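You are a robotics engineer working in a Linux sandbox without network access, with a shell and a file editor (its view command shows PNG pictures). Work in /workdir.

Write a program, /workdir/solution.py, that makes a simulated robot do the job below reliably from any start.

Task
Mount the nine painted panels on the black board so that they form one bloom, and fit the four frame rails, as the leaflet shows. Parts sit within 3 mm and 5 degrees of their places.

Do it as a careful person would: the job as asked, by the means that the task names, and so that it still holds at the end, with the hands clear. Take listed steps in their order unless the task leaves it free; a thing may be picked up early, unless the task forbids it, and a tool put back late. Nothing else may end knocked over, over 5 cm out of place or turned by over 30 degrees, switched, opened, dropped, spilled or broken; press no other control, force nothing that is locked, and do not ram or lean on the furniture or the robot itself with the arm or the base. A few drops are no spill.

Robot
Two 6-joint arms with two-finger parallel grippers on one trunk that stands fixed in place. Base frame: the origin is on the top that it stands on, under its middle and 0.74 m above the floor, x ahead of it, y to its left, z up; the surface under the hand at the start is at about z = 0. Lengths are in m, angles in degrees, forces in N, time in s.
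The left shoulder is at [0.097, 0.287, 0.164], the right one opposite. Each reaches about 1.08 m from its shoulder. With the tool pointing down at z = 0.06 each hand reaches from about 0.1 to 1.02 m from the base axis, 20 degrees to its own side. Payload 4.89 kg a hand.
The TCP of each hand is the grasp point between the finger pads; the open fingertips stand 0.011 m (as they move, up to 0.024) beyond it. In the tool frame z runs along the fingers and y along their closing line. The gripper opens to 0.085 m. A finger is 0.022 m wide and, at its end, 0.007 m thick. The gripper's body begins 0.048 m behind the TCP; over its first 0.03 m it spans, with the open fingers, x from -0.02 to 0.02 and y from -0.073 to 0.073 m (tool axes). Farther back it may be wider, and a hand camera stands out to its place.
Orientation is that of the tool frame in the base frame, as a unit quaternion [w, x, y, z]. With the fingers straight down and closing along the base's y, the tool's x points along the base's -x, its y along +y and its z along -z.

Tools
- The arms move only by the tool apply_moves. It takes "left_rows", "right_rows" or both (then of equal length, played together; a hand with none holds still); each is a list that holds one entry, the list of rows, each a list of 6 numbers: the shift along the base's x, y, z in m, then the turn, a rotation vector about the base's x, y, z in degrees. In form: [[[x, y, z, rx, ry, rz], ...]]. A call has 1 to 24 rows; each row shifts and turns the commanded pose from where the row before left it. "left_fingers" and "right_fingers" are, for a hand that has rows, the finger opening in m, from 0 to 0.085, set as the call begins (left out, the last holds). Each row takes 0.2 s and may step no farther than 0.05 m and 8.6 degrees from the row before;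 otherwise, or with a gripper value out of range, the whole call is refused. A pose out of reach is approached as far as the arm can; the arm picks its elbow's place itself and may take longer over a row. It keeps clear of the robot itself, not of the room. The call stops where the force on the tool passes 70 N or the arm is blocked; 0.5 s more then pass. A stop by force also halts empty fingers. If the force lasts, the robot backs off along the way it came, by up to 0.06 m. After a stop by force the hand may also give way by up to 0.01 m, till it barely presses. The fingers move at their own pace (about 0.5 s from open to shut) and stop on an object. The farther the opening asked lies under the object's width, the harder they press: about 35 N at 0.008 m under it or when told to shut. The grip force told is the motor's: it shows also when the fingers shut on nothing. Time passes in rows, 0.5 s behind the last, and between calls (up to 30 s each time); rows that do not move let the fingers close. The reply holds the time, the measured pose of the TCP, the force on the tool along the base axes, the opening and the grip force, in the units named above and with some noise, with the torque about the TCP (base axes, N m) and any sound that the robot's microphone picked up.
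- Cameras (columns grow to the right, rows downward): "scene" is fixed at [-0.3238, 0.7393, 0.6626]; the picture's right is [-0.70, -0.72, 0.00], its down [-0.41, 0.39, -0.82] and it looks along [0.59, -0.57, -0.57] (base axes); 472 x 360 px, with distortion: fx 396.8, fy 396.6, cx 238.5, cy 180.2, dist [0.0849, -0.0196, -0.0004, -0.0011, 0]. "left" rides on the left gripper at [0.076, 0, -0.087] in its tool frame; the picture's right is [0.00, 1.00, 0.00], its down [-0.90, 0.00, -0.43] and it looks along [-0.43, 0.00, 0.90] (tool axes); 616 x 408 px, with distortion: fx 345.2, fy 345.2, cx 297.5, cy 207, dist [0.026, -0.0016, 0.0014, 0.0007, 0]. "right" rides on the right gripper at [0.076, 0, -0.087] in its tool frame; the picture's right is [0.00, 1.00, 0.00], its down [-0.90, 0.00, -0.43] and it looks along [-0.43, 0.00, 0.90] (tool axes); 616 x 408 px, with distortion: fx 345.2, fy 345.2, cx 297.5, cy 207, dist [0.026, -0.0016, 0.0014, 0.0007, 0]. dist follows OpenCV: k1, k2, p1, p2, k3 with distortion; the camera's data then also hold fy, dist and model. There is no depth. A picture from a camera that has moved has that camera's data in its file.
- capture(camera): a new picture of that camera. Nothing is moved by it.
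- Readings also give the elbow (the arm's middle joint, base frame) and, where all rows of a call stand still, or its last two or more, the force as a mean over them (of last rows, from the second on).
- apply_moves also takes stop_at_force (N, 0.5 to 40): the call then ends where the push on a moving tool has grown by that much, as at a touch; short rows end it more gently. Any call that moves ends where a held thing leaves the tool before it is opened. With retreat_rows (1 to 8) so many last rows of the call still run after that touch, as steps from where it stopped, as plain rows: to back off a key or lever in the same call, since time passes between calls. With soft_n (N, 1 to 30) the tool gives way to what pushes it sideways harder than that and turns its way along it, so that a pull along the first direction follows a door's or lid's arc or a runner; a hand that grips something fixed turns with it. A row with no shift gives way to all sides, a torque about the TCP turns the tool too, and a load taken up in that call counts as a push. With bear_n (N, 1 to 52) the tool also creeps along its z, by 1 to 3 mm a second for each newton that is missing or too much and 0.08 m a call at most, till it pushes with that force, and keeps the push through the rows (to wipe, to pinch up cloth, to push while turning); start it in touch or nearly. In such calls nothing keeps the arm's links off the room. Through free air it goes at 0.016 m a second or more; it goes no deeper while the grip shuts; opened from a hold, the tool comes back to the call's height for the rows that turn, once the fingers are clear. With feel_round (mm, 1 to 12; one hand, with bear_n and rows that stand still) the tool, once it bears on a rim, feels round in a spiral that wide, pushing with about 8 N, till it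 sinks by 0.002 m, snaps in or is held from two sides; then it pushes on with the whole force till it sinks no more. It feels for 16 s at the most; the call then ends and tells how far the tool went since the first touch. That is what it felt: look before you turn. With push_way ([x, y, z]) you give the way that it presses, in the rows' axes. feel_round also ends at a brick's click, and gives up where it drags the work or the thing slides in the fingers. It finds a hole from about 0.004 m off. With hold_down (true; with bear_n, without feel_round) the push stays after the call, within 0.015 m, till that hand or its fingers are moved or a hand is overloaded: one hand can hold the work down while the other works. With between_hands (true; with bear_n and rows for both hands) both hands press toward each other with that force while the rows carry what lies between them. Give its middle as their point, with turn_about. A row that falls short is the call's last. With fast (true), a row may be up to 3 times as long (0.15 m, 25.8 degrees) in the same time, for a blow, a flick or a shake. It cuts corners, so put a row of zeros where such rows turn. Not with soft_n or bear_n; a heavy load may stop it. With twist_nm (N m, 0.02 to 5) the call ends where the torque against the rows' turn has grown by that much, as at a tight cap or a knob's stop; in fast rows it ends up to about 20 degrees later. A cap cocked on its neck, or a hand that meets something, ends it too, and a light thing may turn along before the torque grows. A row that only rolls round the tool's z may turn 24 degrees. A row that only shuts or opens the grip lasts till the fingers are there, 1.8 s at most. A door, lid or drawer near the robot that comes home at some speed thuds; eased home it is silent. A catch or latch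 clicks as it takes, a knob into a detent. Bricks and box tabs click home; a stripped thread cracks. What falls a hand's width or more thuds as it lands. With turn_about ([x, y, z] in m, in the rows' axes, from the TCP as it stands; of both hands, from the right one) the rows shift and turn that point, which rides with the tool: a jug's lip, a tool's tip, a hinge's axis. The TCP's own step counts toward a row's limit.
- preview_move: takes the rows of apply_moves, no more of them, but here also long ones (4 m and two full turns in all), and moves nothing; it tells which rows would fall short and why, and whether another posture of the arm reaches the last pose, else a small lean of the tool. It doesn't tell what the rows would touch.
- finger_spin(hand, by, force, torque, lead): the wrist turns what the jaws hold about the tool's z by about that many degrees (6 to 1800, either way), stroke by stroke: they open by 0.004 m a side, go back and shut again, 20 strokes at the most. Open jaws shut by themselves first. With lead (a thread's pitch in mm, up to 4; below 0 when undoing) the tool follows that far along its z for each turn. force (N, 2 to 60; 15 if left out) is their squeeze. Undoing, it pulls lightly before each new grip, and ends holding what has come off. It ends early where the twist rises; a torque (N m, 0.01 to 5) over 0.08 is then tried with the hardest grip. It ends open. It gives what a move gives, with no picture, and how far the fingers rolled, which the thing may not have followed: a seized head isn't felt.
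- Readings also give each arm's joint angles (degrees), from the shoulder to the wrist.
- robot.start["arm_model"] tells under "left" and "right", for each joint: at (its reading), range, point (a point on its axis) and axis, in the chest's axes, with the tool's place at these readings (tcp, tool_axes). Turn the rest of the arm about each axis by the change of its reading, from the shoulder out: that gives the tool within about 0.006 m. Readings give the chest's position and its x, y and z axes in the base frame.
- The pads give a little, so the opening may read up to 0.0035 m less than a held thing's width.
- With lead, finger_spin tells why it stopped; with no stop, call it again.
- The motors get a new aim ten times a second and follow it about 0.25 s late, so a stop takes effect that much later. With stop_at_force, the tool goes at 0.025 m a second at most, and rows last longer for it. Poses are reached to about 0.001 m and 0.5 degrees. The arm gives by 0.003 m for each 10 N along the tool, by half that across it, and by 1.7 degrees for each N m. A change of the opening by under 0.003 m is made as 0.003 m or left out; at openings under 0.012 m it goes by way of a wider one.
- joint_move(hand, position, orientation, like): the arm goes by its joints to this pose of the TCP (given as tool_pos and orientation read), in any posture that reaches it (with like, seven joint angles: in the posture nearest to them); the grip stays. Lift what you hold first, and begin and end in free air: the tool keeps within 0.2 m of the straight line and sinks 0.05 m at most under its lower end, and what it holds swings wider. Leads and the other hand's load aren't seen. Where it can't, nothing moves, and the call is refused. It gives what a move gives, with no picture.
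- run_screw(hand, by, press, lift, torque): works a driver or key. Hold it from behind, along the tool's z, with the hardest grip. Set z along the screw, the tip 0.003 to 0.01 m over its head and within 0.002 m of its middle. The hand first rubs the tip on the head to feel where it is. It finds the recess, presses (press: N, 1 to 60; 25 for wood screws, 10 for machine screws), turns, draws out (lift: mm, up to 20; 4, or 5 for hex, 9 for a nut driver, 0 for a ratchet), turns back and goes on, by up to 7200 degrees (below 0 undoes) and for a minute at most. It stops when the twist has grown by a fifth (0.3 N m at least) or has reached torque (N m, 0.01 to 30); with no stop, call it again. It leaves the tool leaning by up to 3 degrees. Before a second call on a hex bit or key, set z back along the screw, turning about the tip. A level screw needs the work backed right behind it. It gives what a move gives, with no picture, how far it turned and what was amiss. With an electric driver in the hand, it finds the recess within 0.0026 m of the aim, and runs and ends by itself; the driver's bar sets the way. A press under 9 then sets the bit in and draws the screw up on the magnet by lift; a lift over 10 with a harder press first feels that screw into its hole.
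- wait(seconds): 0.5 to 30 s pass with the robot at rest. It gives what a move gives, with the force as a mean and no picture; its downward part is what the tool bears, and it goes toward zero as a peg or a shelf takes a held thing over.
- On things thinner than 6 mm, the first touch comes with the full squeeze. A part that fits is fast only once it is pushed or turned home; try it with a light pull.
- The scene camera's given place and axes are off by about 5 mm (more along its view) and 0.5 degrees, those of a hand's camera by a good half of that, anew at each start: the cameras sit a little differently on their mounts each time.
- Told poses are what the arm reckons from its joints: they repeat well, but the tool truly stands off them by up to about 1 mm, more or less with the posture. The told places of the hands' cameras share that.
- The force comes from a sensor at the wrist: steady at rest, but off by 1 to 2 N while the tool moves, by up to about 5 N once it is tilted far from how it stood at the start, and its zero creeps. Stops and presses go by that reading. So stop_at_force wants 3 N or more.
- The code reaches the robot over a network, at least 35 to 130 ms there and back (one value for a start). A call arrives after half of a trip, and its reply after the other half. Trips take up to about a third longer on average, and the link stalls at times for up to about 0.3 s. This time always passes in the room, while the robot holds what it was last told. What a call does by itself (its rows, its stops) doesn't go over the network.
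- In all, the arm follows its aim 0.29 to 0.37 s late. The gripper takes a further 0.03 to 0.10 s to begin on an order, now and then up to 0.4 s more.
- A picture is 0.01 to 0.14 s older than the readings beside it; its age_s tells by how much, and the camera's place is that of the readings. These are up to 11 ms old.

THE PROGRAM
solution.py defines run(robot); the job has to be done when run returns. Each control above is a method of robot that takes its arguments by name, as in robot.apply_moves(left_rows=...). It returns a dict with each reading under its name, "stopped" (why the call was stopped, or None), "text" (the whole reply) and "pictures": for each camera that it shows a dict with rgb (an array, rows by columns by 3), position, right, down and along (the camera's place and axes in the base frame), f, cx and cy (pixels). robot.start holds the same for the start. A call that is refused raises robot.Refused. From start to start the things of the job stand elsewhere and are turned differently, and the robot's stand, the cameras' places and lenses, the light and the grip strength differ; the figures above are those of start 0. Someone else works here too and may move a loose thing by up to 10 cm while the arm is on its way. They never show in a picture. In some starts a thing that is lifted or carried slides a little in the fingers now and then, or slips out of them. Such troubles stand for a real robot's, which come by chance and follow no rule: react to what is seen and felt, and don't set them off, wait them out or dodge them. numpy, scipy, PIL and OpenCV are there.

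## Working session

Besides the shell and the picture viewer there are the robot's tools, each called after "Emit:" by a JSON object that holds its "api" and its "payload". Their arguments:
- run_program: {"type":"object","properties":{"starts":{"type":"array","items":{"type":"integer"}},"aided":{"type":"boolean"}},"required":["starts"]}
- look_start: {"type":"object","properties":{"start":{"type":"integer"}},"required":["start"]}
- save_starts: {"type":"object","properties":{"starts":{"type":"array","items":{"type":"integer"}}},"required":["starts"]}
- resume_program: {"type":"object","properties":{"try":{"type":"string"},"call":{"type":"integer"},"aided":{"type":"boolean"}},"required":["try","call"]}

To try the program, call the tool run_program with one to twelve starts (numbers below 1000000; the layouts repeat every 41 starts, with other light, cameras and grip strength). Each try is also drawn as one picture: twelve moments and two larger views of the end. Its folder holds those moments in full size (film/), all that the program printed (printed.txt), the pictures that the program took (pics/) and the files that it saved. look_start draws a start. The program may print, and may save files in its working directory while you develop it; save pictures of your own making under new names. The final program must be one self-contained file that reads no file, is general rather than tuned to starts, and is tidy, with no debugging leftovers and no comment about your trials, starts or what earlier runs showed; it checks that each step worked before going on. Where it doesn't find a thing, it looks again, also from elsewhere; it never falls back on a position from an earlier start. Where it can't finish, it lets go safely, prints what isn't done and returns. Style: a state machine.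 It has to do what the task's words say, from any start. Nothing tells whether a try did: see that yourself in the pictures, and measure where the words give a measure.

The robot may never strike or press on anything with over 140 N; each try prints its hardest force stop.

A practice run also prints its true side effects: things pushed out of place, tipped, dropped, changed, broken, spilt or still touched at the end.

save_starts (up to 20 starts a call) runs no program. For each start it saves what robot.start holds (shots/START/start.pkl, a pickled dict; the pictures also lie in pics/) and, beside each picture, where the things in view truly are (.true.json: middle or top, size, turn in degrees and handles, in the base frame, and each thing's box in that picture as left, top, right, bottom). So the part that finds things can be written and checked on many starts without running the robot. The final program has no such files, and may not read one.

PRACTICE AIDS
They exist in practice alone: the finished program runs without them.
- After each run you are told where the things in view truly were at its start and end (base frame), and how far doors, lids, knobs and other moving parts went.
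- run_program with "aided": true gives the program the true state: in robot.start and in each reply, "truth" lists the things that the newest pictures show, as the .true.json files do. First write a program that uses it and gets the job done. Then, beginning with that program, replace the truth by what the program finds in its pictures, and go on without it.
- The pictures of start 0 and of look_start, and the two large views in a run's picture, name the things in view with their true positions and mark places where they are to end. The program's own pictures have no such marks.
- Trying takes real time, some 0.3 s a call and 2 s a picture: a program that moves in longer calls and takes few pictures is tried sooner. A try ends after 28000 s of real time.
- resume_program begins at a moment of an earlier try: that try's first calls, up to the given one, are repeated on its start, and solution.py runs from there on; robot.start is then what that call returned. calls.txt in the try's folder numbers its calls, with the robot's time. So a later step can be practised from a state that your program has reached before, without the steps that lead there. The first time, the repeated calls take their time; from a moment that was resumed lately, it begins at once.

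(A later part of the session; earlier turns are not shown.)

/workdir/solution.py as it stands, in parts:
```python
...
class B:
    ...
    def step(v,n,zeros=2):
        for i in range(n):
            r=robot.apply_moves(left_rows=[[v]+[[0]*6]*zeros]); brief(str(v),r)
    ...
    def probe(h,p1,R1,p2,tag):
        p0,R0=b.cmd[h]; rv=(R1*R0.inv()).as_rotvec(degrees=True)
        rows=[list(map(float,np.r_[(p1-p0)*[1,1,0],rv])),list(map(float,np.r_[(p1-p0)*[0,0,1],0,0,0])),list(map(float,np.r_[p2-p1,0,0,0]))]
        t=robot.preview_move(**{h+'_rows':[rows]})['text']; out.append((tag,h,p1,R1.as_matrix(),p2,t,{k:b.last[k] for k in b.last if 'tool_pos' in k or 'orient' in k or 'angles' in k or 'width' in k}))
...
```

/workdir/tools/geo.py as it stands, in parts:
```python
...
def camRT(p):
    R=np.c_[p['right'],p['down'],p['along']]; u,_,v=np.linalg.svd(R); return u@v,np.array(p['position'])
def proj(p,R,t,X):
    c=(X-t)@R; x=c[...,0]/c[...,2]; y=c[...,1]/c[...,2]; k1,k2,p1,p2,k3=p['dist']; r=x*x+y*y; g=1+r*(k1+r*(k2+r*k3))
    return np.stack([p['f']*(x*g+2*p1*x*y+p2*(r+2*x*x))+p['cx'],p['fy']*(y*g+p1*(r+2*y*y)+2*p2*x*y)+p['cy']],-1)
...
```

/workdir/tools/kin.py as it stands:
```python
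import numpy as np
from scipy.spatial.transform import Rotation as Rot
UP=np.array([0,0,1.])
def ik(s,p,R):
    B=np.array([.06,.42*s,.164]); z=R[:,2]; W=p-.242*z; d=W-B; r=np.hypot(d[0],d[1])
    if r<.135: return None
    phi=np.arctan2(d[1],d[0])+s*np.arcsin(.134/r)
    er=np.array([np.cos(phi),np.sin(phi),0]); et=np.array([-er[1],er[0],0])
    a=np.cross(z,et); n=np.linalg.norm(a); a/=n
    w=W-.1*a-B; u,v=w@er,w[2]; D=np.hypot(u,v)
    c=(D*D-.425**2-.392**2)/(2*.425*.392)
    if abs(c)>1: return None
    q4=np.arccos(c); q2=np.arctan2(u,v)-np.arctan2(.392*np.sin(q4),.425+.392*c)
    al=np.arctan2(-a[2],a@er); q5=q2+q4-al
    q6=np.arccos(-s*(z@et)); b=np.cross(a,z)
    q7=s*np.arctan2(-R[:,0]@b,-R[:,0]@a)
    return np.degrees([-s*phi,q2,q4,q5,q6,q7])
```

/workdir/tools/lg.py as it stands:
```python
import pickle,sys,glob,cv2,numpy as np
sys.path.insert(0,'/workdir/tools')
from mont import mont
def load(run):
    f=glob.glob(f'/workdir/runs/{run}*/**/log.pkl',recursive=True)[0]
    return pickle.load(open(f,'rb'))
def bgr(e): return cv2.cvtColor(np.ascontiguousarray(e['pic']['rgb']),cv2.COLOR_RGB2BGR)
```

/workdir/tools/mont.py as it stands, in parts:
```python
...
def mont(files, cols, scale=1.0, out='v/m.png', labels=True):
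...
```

```bash
cd /workdir; grep -v '^\.\.\.' runs/008_start4/printed.txt | cut -c1-150; python3 - <<'E'
import pickle,re,collections,numpy as np,sys
sys.path.insert(0,'tools')
from kin import *
P=pickle.load(open('runs/008_start4/probe.pkl','rb'))
print(collections.Counter((p[0],re.sub(r'[\d.]+ (m|degrees)',r'N',p[5])) for p in P).most_common(40))
rows=[]
for tag,h,p1,R,p2,t,st in P:
    m=re.search(r'row 3: ([^;]*); short by ([\d.]+)',t)
    if tag=='base' and m and abs(R[2,2])>.9999: rows.append((p1[2],round(np.degrees(np.arctan2(-R[1,0],-R[0,0]))),round(.06+float(m[2]),3),m[1][-12:]))
print([(float(a),b,c,d) for a,b,c,d in sorted(rows)][:60])
E
```

```text
a [0.3299, 0.1356, 0.0998] [0.0, 0.0, 1.0, 0.0] [26.5, -5.0, 0.0, 133.8, 128.8, 90.0, 26.5]
[0.0003, 0, 0, 0, 0, 0] [0.3303, 0.1348, 0.0998] [0.0, 0.0, 1.0, 0.0] [26.6, -4.9, 0.0, 133.7, 128.9, 90.0, 26.6]
[0.0003, 0, 0, 0, 0, 0] [0.3303, 0.1349, 0.0998] [0.0, 0.0, 1.0, 0.0] [26.6, -4.9, 0.0, 133.7, 128.9, 90.0, 26.6]
[0.0003, 0, 0, 0, 0, 0] [0.3312, 0.1349, 0.0996] [0.0, 0.0, 1.0, 0.0] [26.5, -4.8, 0.0, 133.7, 128.9, 90.0, 26.5]
[0.0003, 0, 0, 0, 0, 0] [0.3312, 0.1349, 0.0997] [0.0, 0.0, 1.0, 0.0] [26.5, -4.8, 0.0, 133.7, 128.9, 90.0, 26.5]
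[0.0003, 0, 0, 0, 0, 0] [0.3312, 0.1349, 0.0996] [0.0, 0.0, 1.0, 0.0] [26.5, -4.8, 0.0, 133.7, 128.9, 90.0, 26.5]
[-0.0003, 0, 0, 0, 0, 0] [0.3312, 0.1349, 0.0996] [0.0, 0.0, 1.0, 0.0] [26.5, -4.8, 0.0, 133.7, 128.9, 90.0, 26.5]
[-0.0003, 0, 0, 0, 0, 0] [0.3312, 0.1349, 0.0996] [0.0, 0.0, 1.0, 0.0] [26.5, -4.8, 0.0, 133.7, 128.9, 90.0, 26.5]
[-0.0003, 0, 0, 0, 0, 0] [0.3301, 0.1346, 0.0999] [0.0, 0.0, 1.0, 0.0] [26.6, -4.9, 0.0, 133.7, 128.9, 90.0, 26.6]
[-0.0003, 0, 0, 0, 0, 0] [0.3302, 0.1346, 0.0999] [0.0, 0.0, 1.0, 0.0] [26.6, -4.9, 0.0, 133.7, 128.9, 90.0, 26.6]
[-0.0003, 0, 0, 0, 0, 0] [0.3302, 0.1347, 0.0999] [0.0, 0.0, 1.0, 0.0] [26.6, -4.9, 0.0, 133.7, 128.9, 90.0, 26.6]
[0, 0.0003, 0, 0, 0, 0] [0.3299, 0.1357, 0.0996] [0.0, 0.0, 1.0, 0.0] [26.5, -5.0, 0.0, 133.8, 128.9, 90.0, 26.5]
[0, 0.0003, 0, 0, 0, 0] [0.3299, 0.1357, 0.0996] [0.0, 0.0, 1.0, 0.0] [26.5, -5.0, 0.0, 133.8, 128.9, 90.0, 26.5]
[0, 0.0003, 0, 0, 0, 0] [0.3299, 0.1357, 0.0996] [0.0, 0.0, 1.0, 0.0] [26.5, -5.0, 0.0, 133.8, 128.9, 90.0, 26.5]
[0, 0.0003, 0, 0, 0, 0] [0.3299, 0.1357, 0.0996] [0.0, 0.0, 1.0, 0.0] [26.5, -5.0, 0.0, 133.8, 128.9, 90.0, 26.5]
[0, -0.0003, 0, 0, 0, 0] [0.3299, 0.1357, 0.0996] [0.0, 0.0, 1.0, 0.0] [26.5, -5.0, 0.0, 133.8, 128.9, 90.0, 26.5]
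[0, -0.0003, 0, 0, 0, 0] [0.3299, 0.1357, 0.0996] [0.0, 0.0, 1.0, 0.0] [26.5, -5.0, 0.0, 133.8, 128.9, 90.0, 26.5]
[0, -0.0003, 0, 0, 0, 0] [0.3299, 0.1357, 0.0996] [0.0, 0.0, 1.0, 0.0] [26.5, -5.0, 0.0, 133.8, 128.9, 90.0, 26.5]
[0, -0.0003, 0, 0, 0, 0] [0.3299, 0.1357, 0.0996] [0.0, 0.0, 1.0, 0.0] [26.5, -5.0, 0.0, 133.8, 128.9, 90.0, 26.5]
[0, 0, 0, 0, 0, 0.15] [0.3299, 0.1357, 0.0996] [0.0, 0.0, 1.0, 0.0] [26.5, -5.0, 0.0, 133.8, 128.9, 90.0, 26.5]
[0, 0, 0, 0, 0, 0.15] [0.3299, 0.1357, 0.0996] [0.0, 0.0, 1.0, 0.0] [26.5, -5.0, 0.0, 133.8, 128.9, 90.0, 26.5]
[0, 0, 0, 0, 0, 0.15] [0.3303, 0.1348, 0.0997] [0.0, -0.004, 1.0, 0.0] [26.6, -4.9, 0.0, 133.7, 128.9, 90.0, 27.1]
[0, 0, 0, 0, 0, 0.15] [0.3303, 0.1348, 0.0997] [0.0, -0.004, 1.0, 0.0] [26.6, -4.9, 0.0, 133.7, 128.9, 90.0, 27.1]
[0, 0, 0, 0, 0, 0.15] [0.3303, 0.1348, 0.0997] [0.0, -0.004, 1.0, 0.0] [26.6, -4.9, 0.0, 133.7, 128.9, 90.0, 27.1]
[0, 0, 0, 0, 0, -0.15] [0.3303, 0.1348, 0.0997] [0.0, -0.004, 1.0, 0.0] [26.6, -4.9, 0.0, 133.7, 128.9, 90.0, 27.1]
[0, 0, 0, 0, 0, -0.15] [0.3303, 0.1348, 0.0997] [0.0, -0.004, 1.0, 0.0] [26.6, -4.9, 0.0, 133.7, 128.9, 90.0, 27.1]
[0, 0, 0, 0, 0, -0.15] [0.3303, 0.1348, 0.0997] [0.0, -0.004, 1.0, 0.0] [26.6, -4.9, 0.0, 133.7, 128.9, 90.0, 27.1]
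[0, 0, 0, 0, 0, -0.15] [0.3303, 0.1348, 0.0996] [0.0, 0.0, 1.0, 0.0] [26.6, -4.9, 0.0, 133.7, 128.9, 90.0, 26.6]
[0, 0, 0, 0, 0, -0.15] [0.3303, 0.1348, 0.0997] [0.0, 0.0, 1.0, 0.0] [26.6, -4.9, 0.0, 133.7, 128.9, 90.0, 26.6]
[0, 0, -0.004, 0, 0, 0] [0.33, 0.1352, 0.0955] [0.0, 0.0, 1.0, 0.0] [26.6, -4.5, 0.0, 134.1, 129.7, 90.0, 26.6]
[0, 0, -0.004, 0, 0, 0] [0.3299, 0.135, 0.0915] [0.0, 0.0, 1.0, 0.0] [26.6, -4.0, 0.0, 134.5, 130.5, 90.0, 26.6]
[0, 0, -0.004, 0, 0, 0] [0.33, 0.1353, 0.0876] [0.0, 0.0, 1.0, 0.0] [26.6, -3.5, 0.0, 134.8, 131.4, 90.0, 26.6]
[0, 0, -0.004, 0, 0, 0] [0.3302, 0.1351, 0.0834] [0.0, 0.0, 1.0, 0.0] [26.6, -2.9, 0.0, 135.1, 132.2, 90.0, 26.6]
[0, 0, 0.004, 0, 0, 0] [0.3298, 0.1352, 0.0875] [0.0, 0.0, 1.0, 0.0] [26.6, -3.5, 0.0, 134.8, 131.4, 90.0, 26.6]
[0, 0, 0.004, 0, 0, 0] [0.3299, 0.1351, 0.0914] [0.0, 0.0, 1.0, 0.0] [26.6, -4.0, 0.0, 134.5, 130.5, 90.0, 26.6]
[0, 0, 0.004, 0, 0, 0] [0.3301, 0.1352, 0.0954] [0.0, 0.0, 1.0, 0.0] [26.6, -4.5, 0.0, 134.1, 129.7, 90.0, 26.6]
[0, 0, 0, 0, 0, 0] [0.3301, 0.1352, 0.0954] [0.0, 0.0, 1.0, 0.0] [26.6, -4.5, 0.0, 134.1, 129.7, 90.0, 26.6]
[0, 0, 0, 0, 0, 0] [0.3301, 0.1352, 0.0954] [0.0, 0.0, 1.0, 0.0] [26.6, -4.5, 0.0, 134.1, 129.7, 90.0, 26.6]
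[0, 0, 0, 0, 0, 0] [0.3301, 0.1352, 0.0954] [0.0, 0.0, 1.0, 0.0] [26.6, -4.5, 0.0, 134.1, 129.7, 90.0, 26.6]
[7.9, -3.3, 0.0, 113.3, 92.3, 81.0, 26.3] [  7.8  -3.3 113.3  92.4  80.9  26.3]
[-23.0, -5.1, 0.0, 95.6, 75.6, 103.3, -41.1] [-23.   -5.1  95.7  75.6 103.3 -41.1]
[23.4, -13.6, 0.0, 129.6, 128.3, 106.0, -38.3] [ 23.4 -13.6 129.5 128.2 106.  -38.3]
[-44.2, -24.9, 0.0, 115.2, 96.0, 70.7, 16.4] [-44.2 -24.9 115.2  96.   70.7  16.3]



[(('base', "left hand would fall short: row 3 (row 3: the arm would meet the robot's body; short by N and N; no clear posture reaches the last pose from here)"), 149), (('other', 'right hand would fall short: row 3 (row 3: the arm would meet the other arm; short by N and N; no clear posture reaches the last pose from here)'), 104), (('post', "left hand would fall short: row 3 (row 3: the arm would meet the robot's body; short by N and N; no clear posture reaches the last pose from here)"), 59), (('base', 'left hand would fall short: row 3 (row 3: joint 6 at its end (1 is at the shoulder); short by N and N; no clear posture reaches the last pose from here)'), 8), (('other', "right hand would fall short: row 3 (row 3: the arm would meet the robot's body; short by N and N; no clear posture reaches the last pose from here)"), 5), (('base', 'left hand would fall short: row 1, 2, 3 (row 1: joint 6 at its end (1 is at the shoulder); short by N and N; no clear posture reaches the last pose from here)'), 3), (('post', 'every row is in reach'), 2), (('post', "left hand would fall short: row 3 (row 3: the arm would meet the robot's body; short by N and N; no clear posture reaches the last pose from here; it does with the tool turned by [12.0, 10.0, 0.0] degrees about the base axes)"), 1), (('post', "left hand would fall short: row 3 (row 3: the arm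 would meet the robot's body; short by N and N; no clear posture reaches the last pose from here; it does with the tool turned by [1.0, -15.0, 0.0] degrees about the base axes)"), 1), (('post', "left hand would fall short: row 3 (row 3: the arm would meet the robot's body; short by N and N; no clear posture reaches the last pose from here; it does with the tool turned by [-12.0, 9.0, 0.0] degrees about the base axes)"), 1), (('post', "left hand would fall short: row 3 (row 3: the arm would meet the robot's body; short by N and N; no clear posture reaches the last pose from here; it does with the tool turned by [14.0, 5.0, 0.0] degrees about the base axes)"), 1), (('post', 'left hand would fall short: row 3 (row 3: joint 6 at its end (1 is at the shoulder); short by N and N; no clear posture reaches the last pose from here; it does with the tool turned by [-14.0, 6.0, 0.0] degrees about the base axes)'), 1), (('post', "left hand would fall short: row 3 (row 3: the arm would meet the robot's body; short by N and N; no clear posture reaches the last pose from here; it does with the tool turned by [24.0, 18.0, 0.0] degrees about the base axes)"), 1), (('post', "left hand would fall short: row 3 (row 3: the arm would meet the robot's body; short by N and N; no clear posture reaches the last pose from here; it does with the tool turned by [9.0, 29.0, 0.0] degrees about the base axes)"), 1), (('post', "left hand would fall short: row 3 (row 3: the arm would meet the robot's body; short by N and N; no clear posture reaches the last pose from here; it does with the tool turned by [25.0, 16.0, 0.0] degrees about the base axes)"), 1), (('post', 'left hand would fall short: row 3 (row 3: joint 6 at its end (1 is at the shoulder); short by N and N; no clear posture reaches the last pose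 from here; it does with the tool turned by [-12.0, 9.0, 0.0] degrees about the base axes)'), 1), (('post', "left hand would fall short: row 3 (row 3: the arm would meet the robot's body; short by N and N; no clear posture reaches the last pose from here; it does with the tool turned by [28.0, 10.0, 0.0] degrees about the base axes)"), 1), (('post', "left hand would fall short: row 3 (row 3: the arm would meet the robot's body; short by N and N; no clear posture reaches the last pose from here; it does with the tool turned by [-16.0, -25.0, 0.0] degrees about the base axes)"), 1), (('post', "left hand would fall short: row 3 (row 3: the arm would meet the robot's body; short by N and N; no clear posture reaches the last pose from here; it does with the tool turned by [-13.0, -7.0, 0.0] degrees about the base axes)"), 1), (('post', "left hand would fall short: row 3 (row 3: the arm would meet the robot's body; short by N and N; no clear posture reaches the last pose from here; it does with the tool turned by [4.0, -14.0, 0.0] degrees about the base axes)"), 1), (('post', "left hand would fall short: row 3 (row 3: the arm would meet the robot's body; short by N and N; no clear posture reaches the last pose from here; it does with the tool turned by [12.0, 27.0, 0.0] degrees about the base axes)"), 1), (('post', "left hand would fall short: row 3 (row 3: the arm would meet the robot's body; short by N and N; no clear posture reaches the last pose from here; it does with the tool turned by [1.0, 15.0, 0.0] degrees about the base axes)"), 1), (('post', "left hand would fall short: row 3 (row 3: the arm would meet the robot's body; short by N and N; no clear posture reaches the last pose from here; it does with the tool turned by [29.0, 9.0, 0.0] degrees about the base axes)"),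 1), (('post', "left hand would fall short: row 3 (row 3: the arm would meet the robot's body; short by N and N; no clear posture reaches the last pose from here; it does with the tool turned by [21.0, 21.0, 0.0] degrees about the base axes)"), 1), (('post', "left hand would fall short: row 3 (row 3: the arm would meet the robot's body; short by N and N; no clear posture reaches the last pose from here; it does with the tool turned by [6.0, 29.0, 0.0] degrees about the base axes)"), 1), (('post', "left hand would fall short: row 3 (row 3: the arm would meet the robot's body; short by N and N; no clear posture reaches the last pose from here; it does with the tool turned by [-3.0, 15.0, 0.0] degrees about the base axes)"), 1), (('other', "right hand would fall short: row 3 (row 3: the arm would meet the robot's body; short by N and N; no clear posture reaches the last pose from here; it does with the tool turned by [14.0, -6.0, 0.0] degrees about the base axes)"), 1), (('other', 'right hand would fall short: row 3 (row 3: the arm would meet the other arm; short by N and N; another posture of the arm reaches the last pose)'), 1), (('other', 'right hand would fall short: row 3 (row 3: the arm would meet the other arm; short by N and N; no clear posture reaches the last pose from here; it does with the tool turned by [15.0, 0.0, 0.0] degrees about the base axes)'), 1), (('other', 'right hand would fall short: row 3 (row 3: the arm would meet the other arm; short by N and N; no clear posture reaches the last pose from here; it does with the tool turned by [15.0, 26.0, 0.0] degrees about the base axes)'), 1), (('other', 'right hand would fall short: row 3 (row 3: the arm would meet the other arm; short by N and N; no clear posture reaches the last pose from here; it does with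 the tool turned by [13.0, 7.0, 0.0] degrees about the base axes)'), 1), (('other', 'right hand would fall short: row 3 (row 3: the arm would meet the other arm; short by N and N; no clear posture reaches the last pose from here; it does with the tool turned by [15.0, 1.0, 0.0] degrees about the base axes)'), 1), (('other', 'right hand would fall short: row 3 (row 3: the arm would meet the other arm; short by N and N; no clear posture reaches the last pose from here; it does with the tool turned by [11.0, 28.0, 0.0] degrees about the base axes)'), 1), (('other', 'right hand would fall short: row 3 (row 3: the arm would meet the other arm; short by N and N; no clear posture reaches the last pose from here; it does with the tool turned by [11.0, 10.0, 0.0] degrees about the base axes)'), 1), (('other', 'right hand would fall short: row 3 (row 3: the arm would meet the other arm; short by N and N; no clear posture reaches the last pose from here; it does with the tool turned by [20.0, 22.0, 0.0] degrees about the base axes)'), 1), (('other', 'right hand would fall short: row 3 (row 3: the arm would meet the other arm; short by N and N; no clear posture reaches the last pose from here; it does with the tool turned by [13.0, 8.0, 0.0] degrees about the base axes)'), 1), (('other', 'right hand would fall short: row 3 (row 3: joint 6 at its end (1 is at the shoulder); short by N and N; no clear posture reaches the last pose from here)'), 1)]
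[(0.025, -115, 0.253, "robot's body"), (0.025, -109, 0.253, "robot's body"), (0.025, -109, 0.253, "robot's body"), (0.025, -98, 0.253, "robot's body"), (0.025, -91, 0.253, "robot's body"), (0.025, -87, 0.253, "robot's body"), (0.025, -84, 0.253, "robot's body"), (0.025, -82, 0.253, "robot's body"), (0.025, -53, 0.253, "robot's body"), (0.025, -47, 0.253, "robot's body"), (0.025, -46, 0.253, "robot's body"), (0.025, -38, 0.253, "robot's body"), (0.025, -35, 0.253, "robot's body"), (0.025, -10, 0.255, "robot's body"), (0.025, -8, 0.255, "robot's body"), (0.025, 6, 0.255, "robot's body"), (0.025, 14, 0.255, "robot's body"), (0.025, 15, 0.255, "robot's body"), (0.025, 15, 0.255, "robot's body"), (0.025, 19, 0.255, "robot's body"), (0.025, 28, 0.255, "robot's body"), (0.025, 45, 0.253, "robot's body"), (0.025, 65, 0.253, "robot's body"), (0.025, 90, 0.253, "robot's body"), (0.025, 94, 0.253, "robot's body"), (0.025, 96, 0.253, "robot's body"), (0.025, 99, 0.253, "robot's body"), (0.025, 99, 0.253, "robot's body"), (0.025, 101, 0.253, "robot's body"), (0.025, 110, 0.253, "robot's body"), (0.025, 111, 0.253, "robot's body"), (0.025, 118, 0.253, "robot's body"), (0.025, 132, 0.253, "robot's body"), (0.025, 141, 0.253, "robot's body"), (0.025, 141, 0.253, "robot's body"), (0.025, 142, 0.253, "robot's body"), (0.06, -147, 0.28, 'he shoulder)'), (0.06, -140, 0.227, 'he shoulder)'), (0.06, -118, 0.22, "robot's body"), (0.06, -106, 0.22, "robot's body"), (0.06, -48, 0.22, "robot's body"), (0.06, -40, 0.22, "robot's body"), (0.06, -36, 0.22, "robot's body"), (0.06, -28, 0.22, "robot's body"), (0.06, -1, 0.22, "robot's body"), (0.06, 13, 0.223, "robot's body"), (0.06, 18, 0.226, "robot's body"), (0.06, 52, 0.229, "robot's body"), (0.06, 60, 0.225, "robot's body"), (0.06, 63, 0.222, "robot's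 body"), (0.06, 77, 0.22, "robot's body"), (0.06, 92, 0.22, "robot's body"), (0.06, 115, 0.22, "robot's body"), (0.06, 135, 0.22, "robot's body"), (0.06, 138, 0.22, "robot's body"), (0.12, -142, 0.236, 'he shoulder)'), (0.12, -122, 0.202, "robot's body"), (0.12, -108, 0.202, "robot's body"), (0.12, -87, 0.202, "robot's body"), (0.12, -74, 0.21, "robot's body")]
```

```bash
cd /workdir
cat > tools/fitcap.py <<'E'
import pickle,re,numpy as np,sys
from scipy.optimize import least_squares
from scipy.spatial.transform import Rotation as Rot
np.set_printoptions(precision=3,suppress=True,linewidth=170)
def chain(s,p,R):
    B=np.array([.06,.42*s,.164]); z=R[:,2]; W=p-.242*z; d=W-B; r=np.hypot(d[0],d[1])
    phi=np.arctan2(d[1],d[0])+s*np.arcsin(.134/r)
    er=np.array([np.cos(phi),np.sin(phi),0]); et=np.array([-er[1],er[0],0]); n=-s*et
    a=np.cross(z,et); a/=np.linalg.norm(a)
    w=W-.1*a-B; u,v=w@er,w[2]; D=np.hypot(u,v)
    c=np.clip((D*D-.425**2-.392**2)/(2*.425*.392),-1,1)
    q4=np.arccos(c); q2=np.arctan2(u,v)-np.arctan2(.392*np.sin(q4),.425+.392*c)
    E=B+.425*(np.sin(q2)*er+[0,0,np.cos(q2)]); W1=W-.1*a
    return B,n,E,W1,W,a,p,R
names=['base','shoulder','upper','elbow','fore','w1','w2','tool','knuck','cam','fing','foot','plate','pole']
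def caps(c,x):
    B,n,E,W1,W,a,p,R=c; z=R[:,2]; y=R[:,1]; cam=p+R@[.076,0,-.087]
    return np.array([[B*[1,1,0],B],[B,B+x[14]*n],[B+.138*n,E+.138*n],[E,E+.138*n],[E+.007*n,W1-.127*n],[W1-.134*n,W1],[W1-x[15]*a,W],[W-x[16]*z,p-.08*z],[p-.06*z-.05*y,p-.06*z+.05*y],[cam,cam],[p-.045*y,p+.045*y]])
def post(x): return np.array([[[x[17],0,0],[x[17],0,.07]],[[x[18],0,.1],[x[19],0,.1]],[[x[20],0,.1],[x[21],0,.7]]])
def sd(A,Bs):
    p1,d1=A[:,None,0],(A[:,1]-A[:,0])[:,None]; p2,d2=Bs[None,:,0],(Bs[:,1]-Bs[:,0])[None]; r=p1-p2
    a=(d1*d1).sum(-1)+1e-12;e=(d2*d2).sum(-1)+1e-12;f=(d2*r).sum(-1);c=(d1*r).sum(-1);b=(d1*d2).sum(-1)
    s=np.clip((b*f-c*e)/(a*e-b*b+1e-14),0,1); t=np.clip((b*s+f)/e,0,1); s=np.clip((b*t-c)/a,0,1)
    return np.linalg.norm(r+s[...,None]*d1-t[...,None]*d2,axis=-1)
data=[]
for f in sys.argv[1:]:
  for tag,h,p1,R,p2,t,st in pickle.load(open(f,'rb')):
    m=re.search(r'\(row 3: ([^;]*); short by ([\d.]+)',t)
    if not m or 'meet' not in m[1]: continue
    p=p2+(p1-p2)/np.linalg.norm(p1-p2)*float(m[2]); o='right' if h=='left' else 'left'; q=st[o+'_orientation']; s=1 if h=='left' else -1
    data.append((tag,chain(s,p,R),chain(-s,np.array(st[o+'_tool_pos']),Rot.from_quat(q[1:]+q[:1]).as_matrix())))
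x0=np.array([.075,.06,.055,.06,.045,.04,.04,.045,.03,.025,.015,.05,.03,.02,.15,.02,.02,0,-.07,.05,0,-.25,.02])
def clear(x,d):
    A=caps(d[1],x); O=caps(d[2],x); r=x[:11]
    D1=sd(A[5:],A[:3])-r[5:,None]-r[:3]; D2=sd(A,O)-r[:,None]-r; D3=sd(A,post(x))-r[:,None]-x[11:14]
    out=[(D1.min(),'self %s-%s'%(names[5+D1.argmin()//3],names[D1.argmin()%3])),(D2.min(),'other %s-%s'%(names[D2.argmin()//11],names[D2.argmin()%11])),(D3.min(),'post %s-%s'%(names[D3.argmin()//3],names[11+D3.argmin()%3]))]
    v,n=min(out); return v-x[22],n
res=lambda x:np.r_[[clear(x,d)[0] for d in data],(x-x0)*.1]
x=least_squares(res,x0,loss='soft_l1',f_scale=.005,diff_step=None,x_scale=.01,max_nfev=25).x
print(dict(zip(names+'shl w2b tb fx p0 p1 l0 l1 margin'.split(),x.round(3).tolist())))
import collections
G=collections.defaultdict(list)
for d in data: v,n=clear(x,d); G[(d[0],n)].append(v)
for k,v in sorted(G.items()): print(k,len(v),np.percentile(v,[0,50,100]))
E
python3 tools/fitcap.py runs/008_start4/probe.pkl
python3 - <<'E'
import sys; sys.path.insert(0,'tools')
from geo import *
L=load('006')
ims=[]
for i in(26,27):
    p=L[i]['pic']; R,t=camRT(p); im=bgr(L[i])
    for x in np.arange(-.3,.11,.05):
        for z in np.arange(0,.6,.05):
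            u=proj(p,R,t,np.array([x,0,z])); cv2.circle(im,tuple(u.round().astype(int)),2,(0,0,255) if abs(x)<1e-6 else (0,255,255),-1)
    ims.append(cv2.rotate(im,cv2.ROTATE_180))
mont(ims[:1],1,1.3,'v/a.png')
E
```

```text
{'base': 0.091, 'shoulder': 0.086, 'upper': 0.041, 'elbow': 0.06, 'fore': 0.048, 'w1': 0.04, 'w2': 0.066, 'tool': 0.039, 'knuck': 0.017, 'cam': 0.009, 'fing': 0.009, 'foot': 0.041, 'plate': -0.011, 'pole': 0.026, 'shl': 0.142, 'w2b': -0.008, 'tb': 0.024, 'fx': 0.001, 'p0': -0.07, 'p1': 0.036, 'l0': -0.001, 'l1': -0.19, 'margin': 0.008}
('base', 'post elbow-pole') 27 [-0.005 -0.     0.009]
('base', 'self cam-shoulder') 17 [-0.013 -0.003  0.006]
('base', 'self fing-base') 1 [-0.005 -0.005 -0.005]
('base', 'self fing-shoulder') 8 [-0.021 -0.     0.006]
('base', 'self knuck-shoulder') 18 [-0.006  0.007  0.011]
('base', 'self w2-shoulder') 78 [-0.005 -0.     0.006]
('other', 'other cam-base') 1 [-0.007 -0.007 -0.007]
('other', 'other cam-shoulder') 22 [-0.008  0.003  0.02 ]
('other', 'other cam-upper') 2 [0.009 0.01  0.012]
('other', 'other fing-shoulder') 16 [-0.011 -0.003  0.004]
('other', 'other knuck-base') 3 [0.    0.007 0.015]
('other', 'other knuck-shoulder') 21 [-0.017 -0.005  0.005]
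('other', 'other tool-base') 1 [-0.003 -0.003 -0.003]
('other', 'other tool-shoulder') 34 [-0.017  0.001  0.006]
('other', 'other w2-fore') 1 [0. 0. 0.]
('other', 'other w2-upper') 18 [-0.009 -0.001  0.01 ]
('post', 'post cam-foot') 2 [-0.004 -0.003 -0.002]
('post', 'post cam-pole') 11 [-0.01   0.     0.009]
('post', 'post fing-foot') 12 [-0.002  0.006  0.007]
('post', 'post fing-pole') 13 [-0.009 -0.001  0.006]
('post', 'post knuck-foot') 17 [-0.003 -0.001  0.   ]
('post', 'post knuck-pole') 3 [-0.015  0.     0.005]
('post', 'post tool-foot') 9 [-0.009 -0.004  0.   ]
('post', 'post tool-pole') 9 [-0.006  0.003  0.012]
```

View /workdir/v/a.png

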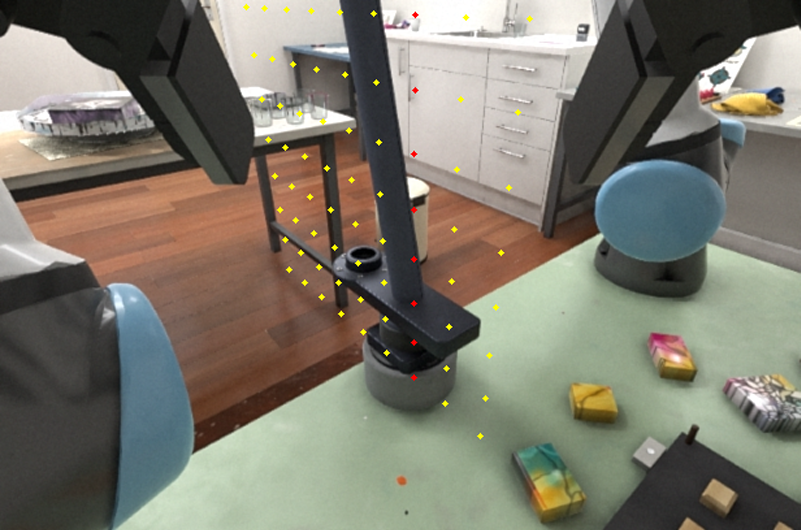

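```bash
mkdir -p /workdir/src; cd /workdir
cat > src/a_geometry.py <<'E'
"""Mounts nine painted panels and four frame rails on the black board of the "Framed Bloom" kit.

The hand cameras find the parts by fitting models of them, and are calibrated on the board.
A state machine then takes the parts in the leaflet's order and checks each step.
Lengths are in metres, angles in degrees, and poses are 4 x 4 matrices in the base frame.
"""
import base64
import itertools
import re
from dataclasses import dataclass, field

import cv2
import numpy as np
from scipy.optimize import least_squares
from scipy.spatial import ConvexHull
from scipy.spatial.transform import Rotation

# ---------------------------------------------------------------- geometry

UP = np.array([0.0, 0.0, 1.0])


def pose(shift=(0, 0, 0), turn=(0, 0, 0)):
    """Pose, or stack of poses, from a shift and a rotation vector."""
    shift, turn = np.broadcast_arrays(np.asarray(shift, float), np.asarray(turn, float))
    result = np.tile(np.eye(4), shift.shape[:-1] + (1, 1))
    result[..., :3, :3] = Rotation.from_rotvec(np.radians(turn)).as_matrix()
    result[..., :3, 3] = shift
    return result


def flat_pose(x, y, z, yaw):
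    x, y, z, yaw = np.broadcast_arrays(x, y, z, yaw)
    return pose(np.stack([x, y, z], -1), yaw[..., None] * UP)


def shifted(frame, shift):
    result = frame.copy()
    result[..., :3, 3] += shift
    return result


def inverse(frame):
    return np.linalg.inv(frame)


def rotate(frame, vectors):
    return vectors @ np.swapaxes(frame[..., :3, :3], -1, -2)


def apply(frame, points):
    return rotate(frame, points) + frame[..., None, :3, 3]


def turn_between(start, end):
    """Rotation vector, about the base axes, that turns one pose into another."""
    return Rotation.from_matrix(rotate(start, end[..., :3, :3])).as_rotvec(degrees=True)


def gap_between(start, end):
    return norm(end[..., :3, 3] - start[..., :3, 3]), norm(turn_between(start, end))


def yaw_of(frame):
    return np.degrees(np.arctan2(frame[1, 0], frame[0, 0]))


def tilt_of(frame):
    return np.degrees(np.arccos(np.clip(frame[2, 2], -1, 1)))


def norm(vectors):
    return np.linalg.norm(vectors, axis=-1)


def unit(vectors):
    return vectors / np.maximum(norm(vectors), 1e-12)[..., None]


def dot(a, b):
    return (a * b).sum(-1)


def grid(*axes):
    return np.stack(np.meshgrid(*axes, indexing="ij"), -1).reshape(-1, len(axes)).astype(float)


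def spread(low, high, step):
    """Middles of equal cells, about one step wide, between two bounds."""
    count = max(1, round((high - low) / step))
    return low + (np.arange(count) + 0.5) * (high - low) / count


def circle(radius, z, count):
    angle = np.arange(count) * 2 * np.pi / count
    return np.c_[radius * np.cos(angle), radius * np.sin(angle), np.full(count, z)]


def segment_distances(first, second):
    """Distances between all segments (..., n, 2, 3) and all segments (..., m, 2, 3)."""
    u = (first[..., 1, :] - first[..., 0, :])[..., :, None, :]
    v = (second[..., 1, :] - second[..., 0, :])[..., None, :, :]
    w = first[..., :, None, 0, :] - second[..., None, :, 0, :]
    uu, vv, uv, uw, vw = dot(u, u) + 1e-12, dot(v, v) + 1e-12, dot(u, v), dot(u, w), dot(v, w)
    s = np.clip((uv * vw - uw * vv) / (uu * vv - uv * uv + 1e-14), 0, 1)
    t = np.clip((uv * s + vw) / vv, 0, 1)
    s = np.clip((uv * t - uw) / uu, 0, 1)
    return norm(w + s[..., None] * u - t[..., None] * v)


@dataclass
class Solid:
    """Convex body: its corners, and its faces as outward normals with offsets."""
    corners: np.ndarray
    normals: np.ndarray
    offsets: np.ndarray

    @staticmethod
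    def around(points):
        points = np.asarray(points, float)
        planes = ConvexHull(points).equations
        planes = planes[np.unique(planes.round(5) + 0.0, axis=0, return_index=True)[1]]
        return Solid(points, planes[:, :3], planes[:, 3])

    @staticmethod
    def box(xs, ys, zs):
        return Solid.around(grid(xs, ys, zs))

    def at(self, frame):
        normals = rotate(frame, self.normals)
        return Solid(apply(frame, self.corners), normals, self.offsets - normals @ frame[:3, 3])

    def distance(self, points):
        """Signed distance; beside edges and corners it errs on the near side."""
        return (points @ self.normals.T + self.offsets).max(-1)

    def hides(self, points, eye, margin=-0.0002):
        """Which points have this body, grown by the margin, between them and the eye."""
        outside = points @ self.normals.T + self.offsets - margin
        rate = (eye - points) @ self.normals.T
        crossing = -outside / np.where(np.abs(rate) < 1e-12, 1e-12, rate)
        enter = np.where(rate <= -1e-12, crossing, 0).max(-1)
        leave = np.where(rate > -1e-12, crossing, 1).min(-1)
        return np.maximum(enter, 0) < np.minimum(leave, 1)

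    def edges(self):
        on_face = np.abs(self.corners @ self.normals.T + self.offsets) < 1e-6
        pairs = itertools.combinations(range(len(self.corners)), 2)
        return [self.corners[[a, b]] for a, b in pairs if (on_face[a] & on_face[b]).sum() >= 2]
E
cat > src/d_arm.py <<'E'


# ---------------------------------------------------------------- the arms

POINTING_DOWN = pose(turn=(0, 180, 0))
CAMERA_MOUNT = pose((0.076, 0, -0.087)) @ pose(turn=(0, -25.5, 0)) @ pose(turn=(0, 0, 90))
MAX_OPENING = 0.085
UPPER_ARM, FOREARM, WRIST_LINK, TOOL_LENGTH, SIDE_OFFSET = 0.425, 0.392, 0.1, 0.242, 0.134
JOINT_LOW = np.array([-165, -90, 12, -60, 15, -170])
JOINT_HIGH = np.array([165, 107, 161, 265, 165, 170])
# Capsules: base, shoulder, upper arm, elbow, forearm, two wrist links, gripper, knuckles, camera, fingers.
LINK_RADII = np.array([0.095, 0.09, 0.047, 0.064, 0.052, 0.044, 0.07, 0.044, 0.022, 0.016, 0.014])
FIRST_HAND_LINK = 5
POST = np.array([[[0, 0, 0], [0, 0, 0.07]], [[-0.07, 0, 0.09], [0.04, 0, 0.09]], [[0, 0, 0.1], [-0.19, 0, 0.7]]])
POST_RADII = np.array([0.045, 0.02, 0.03])


def tip_reach(opening):
    """How far the fingertips stand beyond the TCP; they swing out as they close."""
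    return np.sqrt(0.05715 ** 2 - (opening / 2 - 0.0052) ** 2) - 0.0325


def hand_balls(opening):
    """The fingers, knuckles, body and camera as balls in the tool frame: middles and radii."""
    tip, inner = tip_reach(opening), opening / 2
    groups = [(grid((-0.0075, 0, 0.0075), (-inner - 0.0035, inner + 0.0035), (tip - 0.0035, tip - 0.011)), 0.0036),
              (grid((-0.006, 0.006), (-inner - 0.006, inner + 0.006), (tip - 0.022, tip - 0.032)), 0.0065),
              (grid((0,), (-inner - 0.012, inner + 0.012), (tip - 0.046,)), 0.014),
              (grid((0,), (-0.035 - inner * 0.45, 0, 0.035 + inner * 0.45), (-0.05, -0.075)), 0.021),
              (grid((0,), (0,), (-0.1, -0.14, -0.18)), 0.045),
              (grid((-0.05,), (0,), (-0.11,)), 0.025),
              (grid((0.08,), (0,), (-0.095,)), 0.024)]
    return np.vstack([g for g, _ in groups]), np.concatenate([np.full(len(g), r) for g, r in groups])


class Arm:
    """One arm: its kinematics, and its state as last commanded and read."""

    def __init__(self, name, start):
        self.name = name
        self.side = 1 if name == "left" else -1
        self.shoulder = np.array(start["arm_model"][name]["point"][0]) + start["chest position"]
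        self.read(start)
        self.aim = self.pose.copy()
        self.aim[:3, :3] = Rotation.from_matrix(np.transpose(start["arm_model"][name]["tool_axes"])).as_matrix()
        self.mount = inverse(self.aim) @ camera_pose(start["pictures"][name])
        self.correction = np.eye(4)
        self.board = None

    def read(self, reply):
        self.pose = pose(reply[self.name + "_tool_pos"])
        self.pose[:3, :3] = Rotation.from_quat(np.roll(reply[self.name + "_orientation"], -1)).as_matrix()
        self.opening = reply[self.name + "_width"]
        self.squeeze = reply[self.name + "_grasp_force"]
        self.force = np.array(reply[self.name + "_contact_force"])

    def wrist_frame(self, places, fingers):
        """Heading of the arm's plane, its two level axes, and the direction of the wrist link."""
        reach = places - TOOL_LENGTH * fingers - self.shoulder
        radius = np.maximum(norm(reach[:, :2]), SIDE_OFFSET + 1e-6)
        heading = np.arctan2(reach[:, 1], reach[:, 0]) + self.side * np.arcsin(SIDE_OFFSET / radius)
        outward = np.c_[np.cos(heading), np.sin(heading), np.zeros(len(heading))]
        across = np.cross(UP, outward)
        return heading, outward, across, unit(np.cross(fingers, across))

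    def solve(self, tools, opening=MAX_OPENING):
        """Joint angles and link capsules for a stack of tool poses."""
        places, closing, fingers = tools[:, :3, 3], tools[:, :3, 1], tools[:, :3, 2]
        heading, outward, across, link = self.wrist_frame(places, fingers)
        wrist = places - TOOL_LENGTH * fingers
        hinge = wrist - WRIST_LINK * link
        out, up = dot(hinge - self.shoulder, outward), hinge[:, 2] - self.shoulder[2]
        bend = np.arccos(np.clip((out ** 2 + up ** 2 - UPPER_ARM ** 2 - FOREARM ** 2)
                                 / (2 * UPPER_ARM * FOREARM), -1, 1))
        lift = np.arctan2(out, up) - np.arctan2(FOREARM * np.sin(bend), UPPER_ARM + FOREARM * np.cos(bend))
        ahead = -tools[:, :3, 0]
        joints = np.degrees(np.c_[-self.side * heading, lift, bend,
                                  lift + bend + np.arctan2(link[:, 2], dot(link, outward)),
                                  np.arccos(np.clip(-self.side * dot(fingers, across), -1, 1)),
                                  self.side * np.arctan2(dot(ahead, np.cross(link, fingers)), dot(ahead, link))])
        shoulder = np.broadcast_to(self.shoulder, places.shape)
        elbow = shoulder + UPPER_ARM * (np.sin(lift)[:, None] * outward + np.cos(lift)[:, None] * UP)
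        inward = -self.side * across
        knuckles, camera = places - 0.06 * fingers, (tools @ CAMERA_MOUNT)[:, :3, 3]
        ends = [(shoulder * [1, 1, 0], shoulder), (shoulder, shoulder + 0.142 * inward),
                (shoulder + 0.138 * inward, elbow + 0.138 * inward), (elbow, elbow + 0.138 * inward),
                (elbow, hinge - SIDE_OFFSET * inward), (hinge - SIDE_OFFSET * inward, hinge),
                (hinge + 0.008 * link, wrist), (wrist - 0.024 * fingers, places - 0.08 * fingers),
                (knuckles - 0.05 * closing, knuckles + 0.05 * closing), (camera, camera),
                (places - opening / 2 * closing, places + opening / 2 * closing)]
        return joints, np.array(ends).transpose(2, 0, 1, 3)

    def room(self, tools, other_links=None, opening=MAX_OPENING):
        """For each tool pose, the gap to the robot itself; -1 where a joint is out of range."""
        joints, links = self.solve(tools, opening)
        hand = slice(FIRST_HAND_LINK, None)
        pairs = [(hand, links[:, :3], LINK_RADII[:3]), (slice(1, None), POST, POST_RADII)]
        if other_links is not None:
            pairs.append((slice(1, None), other_links, LINK_RADII))
        gaps = [(segment_distances(links[:, mine], theirs) - LINK_RADII[mine, None] - radii).min((1, 2))
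                for mine, theirs, radii in pairs]
        in_range = ((joints > JOINT_LOW) & (joints < JOINT_HIGH)).all(1)
        return np.where(in_range, np.min(gaps, 0), -1.0)

    def clearance(self, tools, solids, opening, load=None):
        """For each tool pose, the gap from the hand, wrist and load (points in the tool frame) to the solids."""
        middles, radii = hand_balls(opening)
        if load is not None:
            middles, radii = np.vstack([middles, load]), np.r_[radii, np.zeros(len(load))]
        wrist = self.solve(tools)[1][:, 4:8].reshape(len(tools), -1, 3)
        points = np.concatenate([apply(tools, middles), wrist], 1)
        radii = np.r_[radii, np.full(wrist.shape[1], 0.058)]
        gaps = np.full(len(tools), 1.0)
        low, high = points.min((0, 1)) - 0.1, points.max((0, 1)) + 0.1
        for solid in solids:
            if (solid.corners.max(0) > low).all() and (solid.corners.min(0) < high).all():
                gaps = np.minimum(gaps, (solid.distance(points) - radii).min(1))
        return gaps

    def leg(self, start, end, curved=False):
        """Tool poses, a row apart, along a line or an arc round the base; the wrist rolls within its range."""
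        rolls = self.solve(np.array([start, end]))[0][:, 5]
        offsets = np.array([start[:3, 3], end[:3, 3]]) - self.shoulder
        radii, bearings = norm(offsets[:, :2]), np.arctan2(offsets[:, 1], offsets[:, 0])

        def along(count):
            share = np.linspace(0, 1, count + 1)[:, None]
            blend = lambda a, b: a + share * (b - a)
            places = blend(*offsets)
            if curved:
                places[:, :2] = blend(*radii) * np.c_[np.cos(blend(*bearings)), np.sin(blend(*bearings))]
            places += self.shoulder
            fingers = unit(blend(start[:3, 2], end[:3, 2]))
            link = self.wrist_frame(places, fingers)[3]
            roll = np.radians(self.side * blend(*rolls))
            back = -(np.cos(roll) * link + np.sin(roll) * np.cross(link, fingers))
            tools = pose(places)
            tools[:, :3, :3] = np.stack([back, np.cross(fingers, back), fingers], -1)
            return tools

        rough = along(12)
        shifts, turns = gap_between(rough[:-1], rough[1:])
        return along(max(1, int(np.ceil(12 * max(shifts.max() / 0.042, turns.max() / 7.5)))))[1:]

    def station(self, bearing, radius, height, roll=0.0):
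        """Tool pose that points down at a place given round the arm's base; bearings count outward."""
        bearing = np.radians(self.side * bearing)
        place = self.shoulder * [1, 1, 0] + [radius * np.cos(bearing), radius * np.sin(bearing), height]
        heading = np.degrees(self.wrist_frame(place[None], -UP[None])[0][0])
        return flat_pose(*place, heading + roll) @ POINTING_DOWN


def line(start, end, step=0.04):
    """Tool poses, a row apart, along a straight line with the shortest turn."""
    shift, turn = end[:3, 3] - start[:3, 3], turn_between(start, end)
    count = max(1, int(np.ceil(max(norm(shift) / step, norm(turn) / 7.5))))
    share = np.arange(1, count + 1)[:, None] / count
    tools = pose(turn=share * turn) @ start
    tools[:, :3, 3] = start[:3, 3] + share * shift
    return tools


def rows_along(start, tools):
    before = np.concatenate([start[None], tools[:-1]])
    return np.c_[tools[:, :3, 3] - before[:, :3, 3], turn_between(before, tools)].tolist()


def camera_pose(picture):
    frame = pose(picture["position"])
    frame[:3, :3] = Rotation.from_matrix(np.c_[picture["right"], picture["down"], picture["along"]]).as_matrix()
    return frame
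E
cat > tools/probe.py <<'E'

import pickle
class P:
    def __init__(s,robot):
        s.r=robot; s.a={h:Arm(h,robot.start) for h in('left','right')}; s.log=[]; s.last=robot.start
    def play(s,h,tools,fingers=None,rest=0,**kw):
        a=s.a[h]; rows=rows_along(a.aim,tools)+[[0.]*6]*rest
        for i in range(0,len(rows),24):
            k={h+'_rows':[rows[i:i+24]]}
            if fingers is not None: k[h+'_fingers']=fingers
            s.last=s.r.apply_moves(**k,**kw); a.read(s.last)
            if s.last['stopped']: break
        a.aim=tools[-1].copy(); d,t=gap_between(a.aim,a.pose)
        if s.last['stopped'] and 'changed by as much' in s.last['stopped']: a.aim[2,3]=a.pose[2,3]
        elif d>.002 or t>1: print('SHORT',h,d,t,s.last['stopped'],s.last['text'][-200:]); a.aim=a.pose.copy()
        return s.last
    def go(s,h,T,fingers=None,rest=2): return s.play(h,s.a[h].leg(s.a[h].aim,T),fingers,rest)
    def snap(s,h,name=''):
        r=s.r.capture(camera=h); pic=dict(r['pictures'][h]); pic['rgb']=np.array(pic['rgb'])
        s.log.append(dict(name=name,cam=h,pic=pic,truth=r.get('truth'),opening=s.a[h].opening,tool=s.a[h].pose,mount=s.a[h].mount,other=s.a['left' if h=='right' else 'right'].pose)); return r
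    def eye(s,target,dist,pitch,yaw):
        T=pose(turn=(0,0,yaw))@pose(turn=(0,25.5-pitch,0))@POINTING_DOWN; C=T@CAMERA_MOUNT
        return shifted(T,np.array(target)-dist*C[:3,2]-C[:3,3])
    def look(s,h,target,dist,pitch,yaw,name='',fingers=None):
        T=s.eye(target,dist,pitch,yaw); a=s.a[h]; o=s.a['left' if h=='right' else 'right']
        path=a.leg(a.aim,T)
        if a.room(path,o.solve(o.pose[None])[1][0]).min()<.005 or a.clearance(path,s.solids,.085).min()<.02: print('skip',name,yaw); return
        s.go(h,T,fingers); return s.snap(h,name)
    def save(s): pickle.dump(s.log,open('log.pkl','wb'))
def T(x,y,z,yaw=0): return flat_pose(x,y,z,yaw)@POINTING_DOWN
def show(tag,r,h): print(tag,r['time'],r[h+'_tool_pos'],r[h+'_orientation'],r[h+'_contact_force'],r[h+'_ft_torque'],r[h+'_width'],(r['stopped'] or '')[:70])
E
cat src/a_geometry.py src/d_arm.py tools/probe.py > solution.py; cat >> solution.py <<'E'
def run(robot):
    p=P(robot); h='left'
    p.solids=[Solid.around([[.52,y,0] for y in(-.15,.28)]+[[.72,y,z] for y in(-.15,.28) for z in(0,.27)])]
    p.go('right',T(.4,-.5,.33)); p.go(h,T(.35,.16,.33))
    truth=[t for t in robot.start['truth'] if t['name']=='painted panel']
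    for k,t in enumerate(truth):
        for yaw,pitch in((-140,12),(-70,15),(0,10),(70,15),(-100,42),(30,42)):
            p.look(h,t['centre'][:2]+[.018],.17,pitch,yaw,'panel%d'%k)
    p.go(h,T(.35,.1,.25))
    for yaw,pitch,d in[(0,5,0.3),(-90,10,0.28),(-160,20,0.3),(-60,25,0.25),(45,25,0.28),(90,10,0.28)]: p.look(h,[.332,.03,.02],d,pitch,yaw,'board')
    for c in([.234,-.075,.02],[.245,-.134,.011],[.277,-.195,.02]):
        for yaw,pitch in((0,15),(0,50),(-90,50),(-170,20),(70,45)): p.look(h,c,.15,pitch,yaw,'detail')
    p.look(h,[.36,-.17,.01],.25,10,-90,'rails')
    p.go(h,T(.35,.1,.3)); p.look(h,[.6,.25,.1],.4,45,-40,'leaf'); p.look(h,[.6,-.1,.1],.4,45,20,'leaf')
    p.go(h,T(.35,.2,.3,-90))
    for w in(.054,.018):
        p.go('right',T(.33,-.05,.15,90),w,4)
        p.look(h,[.33,-.05,.15],.2,85,-90,'finger')
    p.go('right',T(.33,-.05,.15,0),.054,4); p.look(h,[.33,-.05,.22],.3,85,-90,'finger')
    p.go(h,T(.42,.38,.1,0))
    for w in(.085,.07,.055,.04,.03,.018):
        p.go(h,T(.42,.38,.1,0),w,4); p.snap(h,'own')
    p.save(); print(len(p.log))
E
```

```text
(no output)
```

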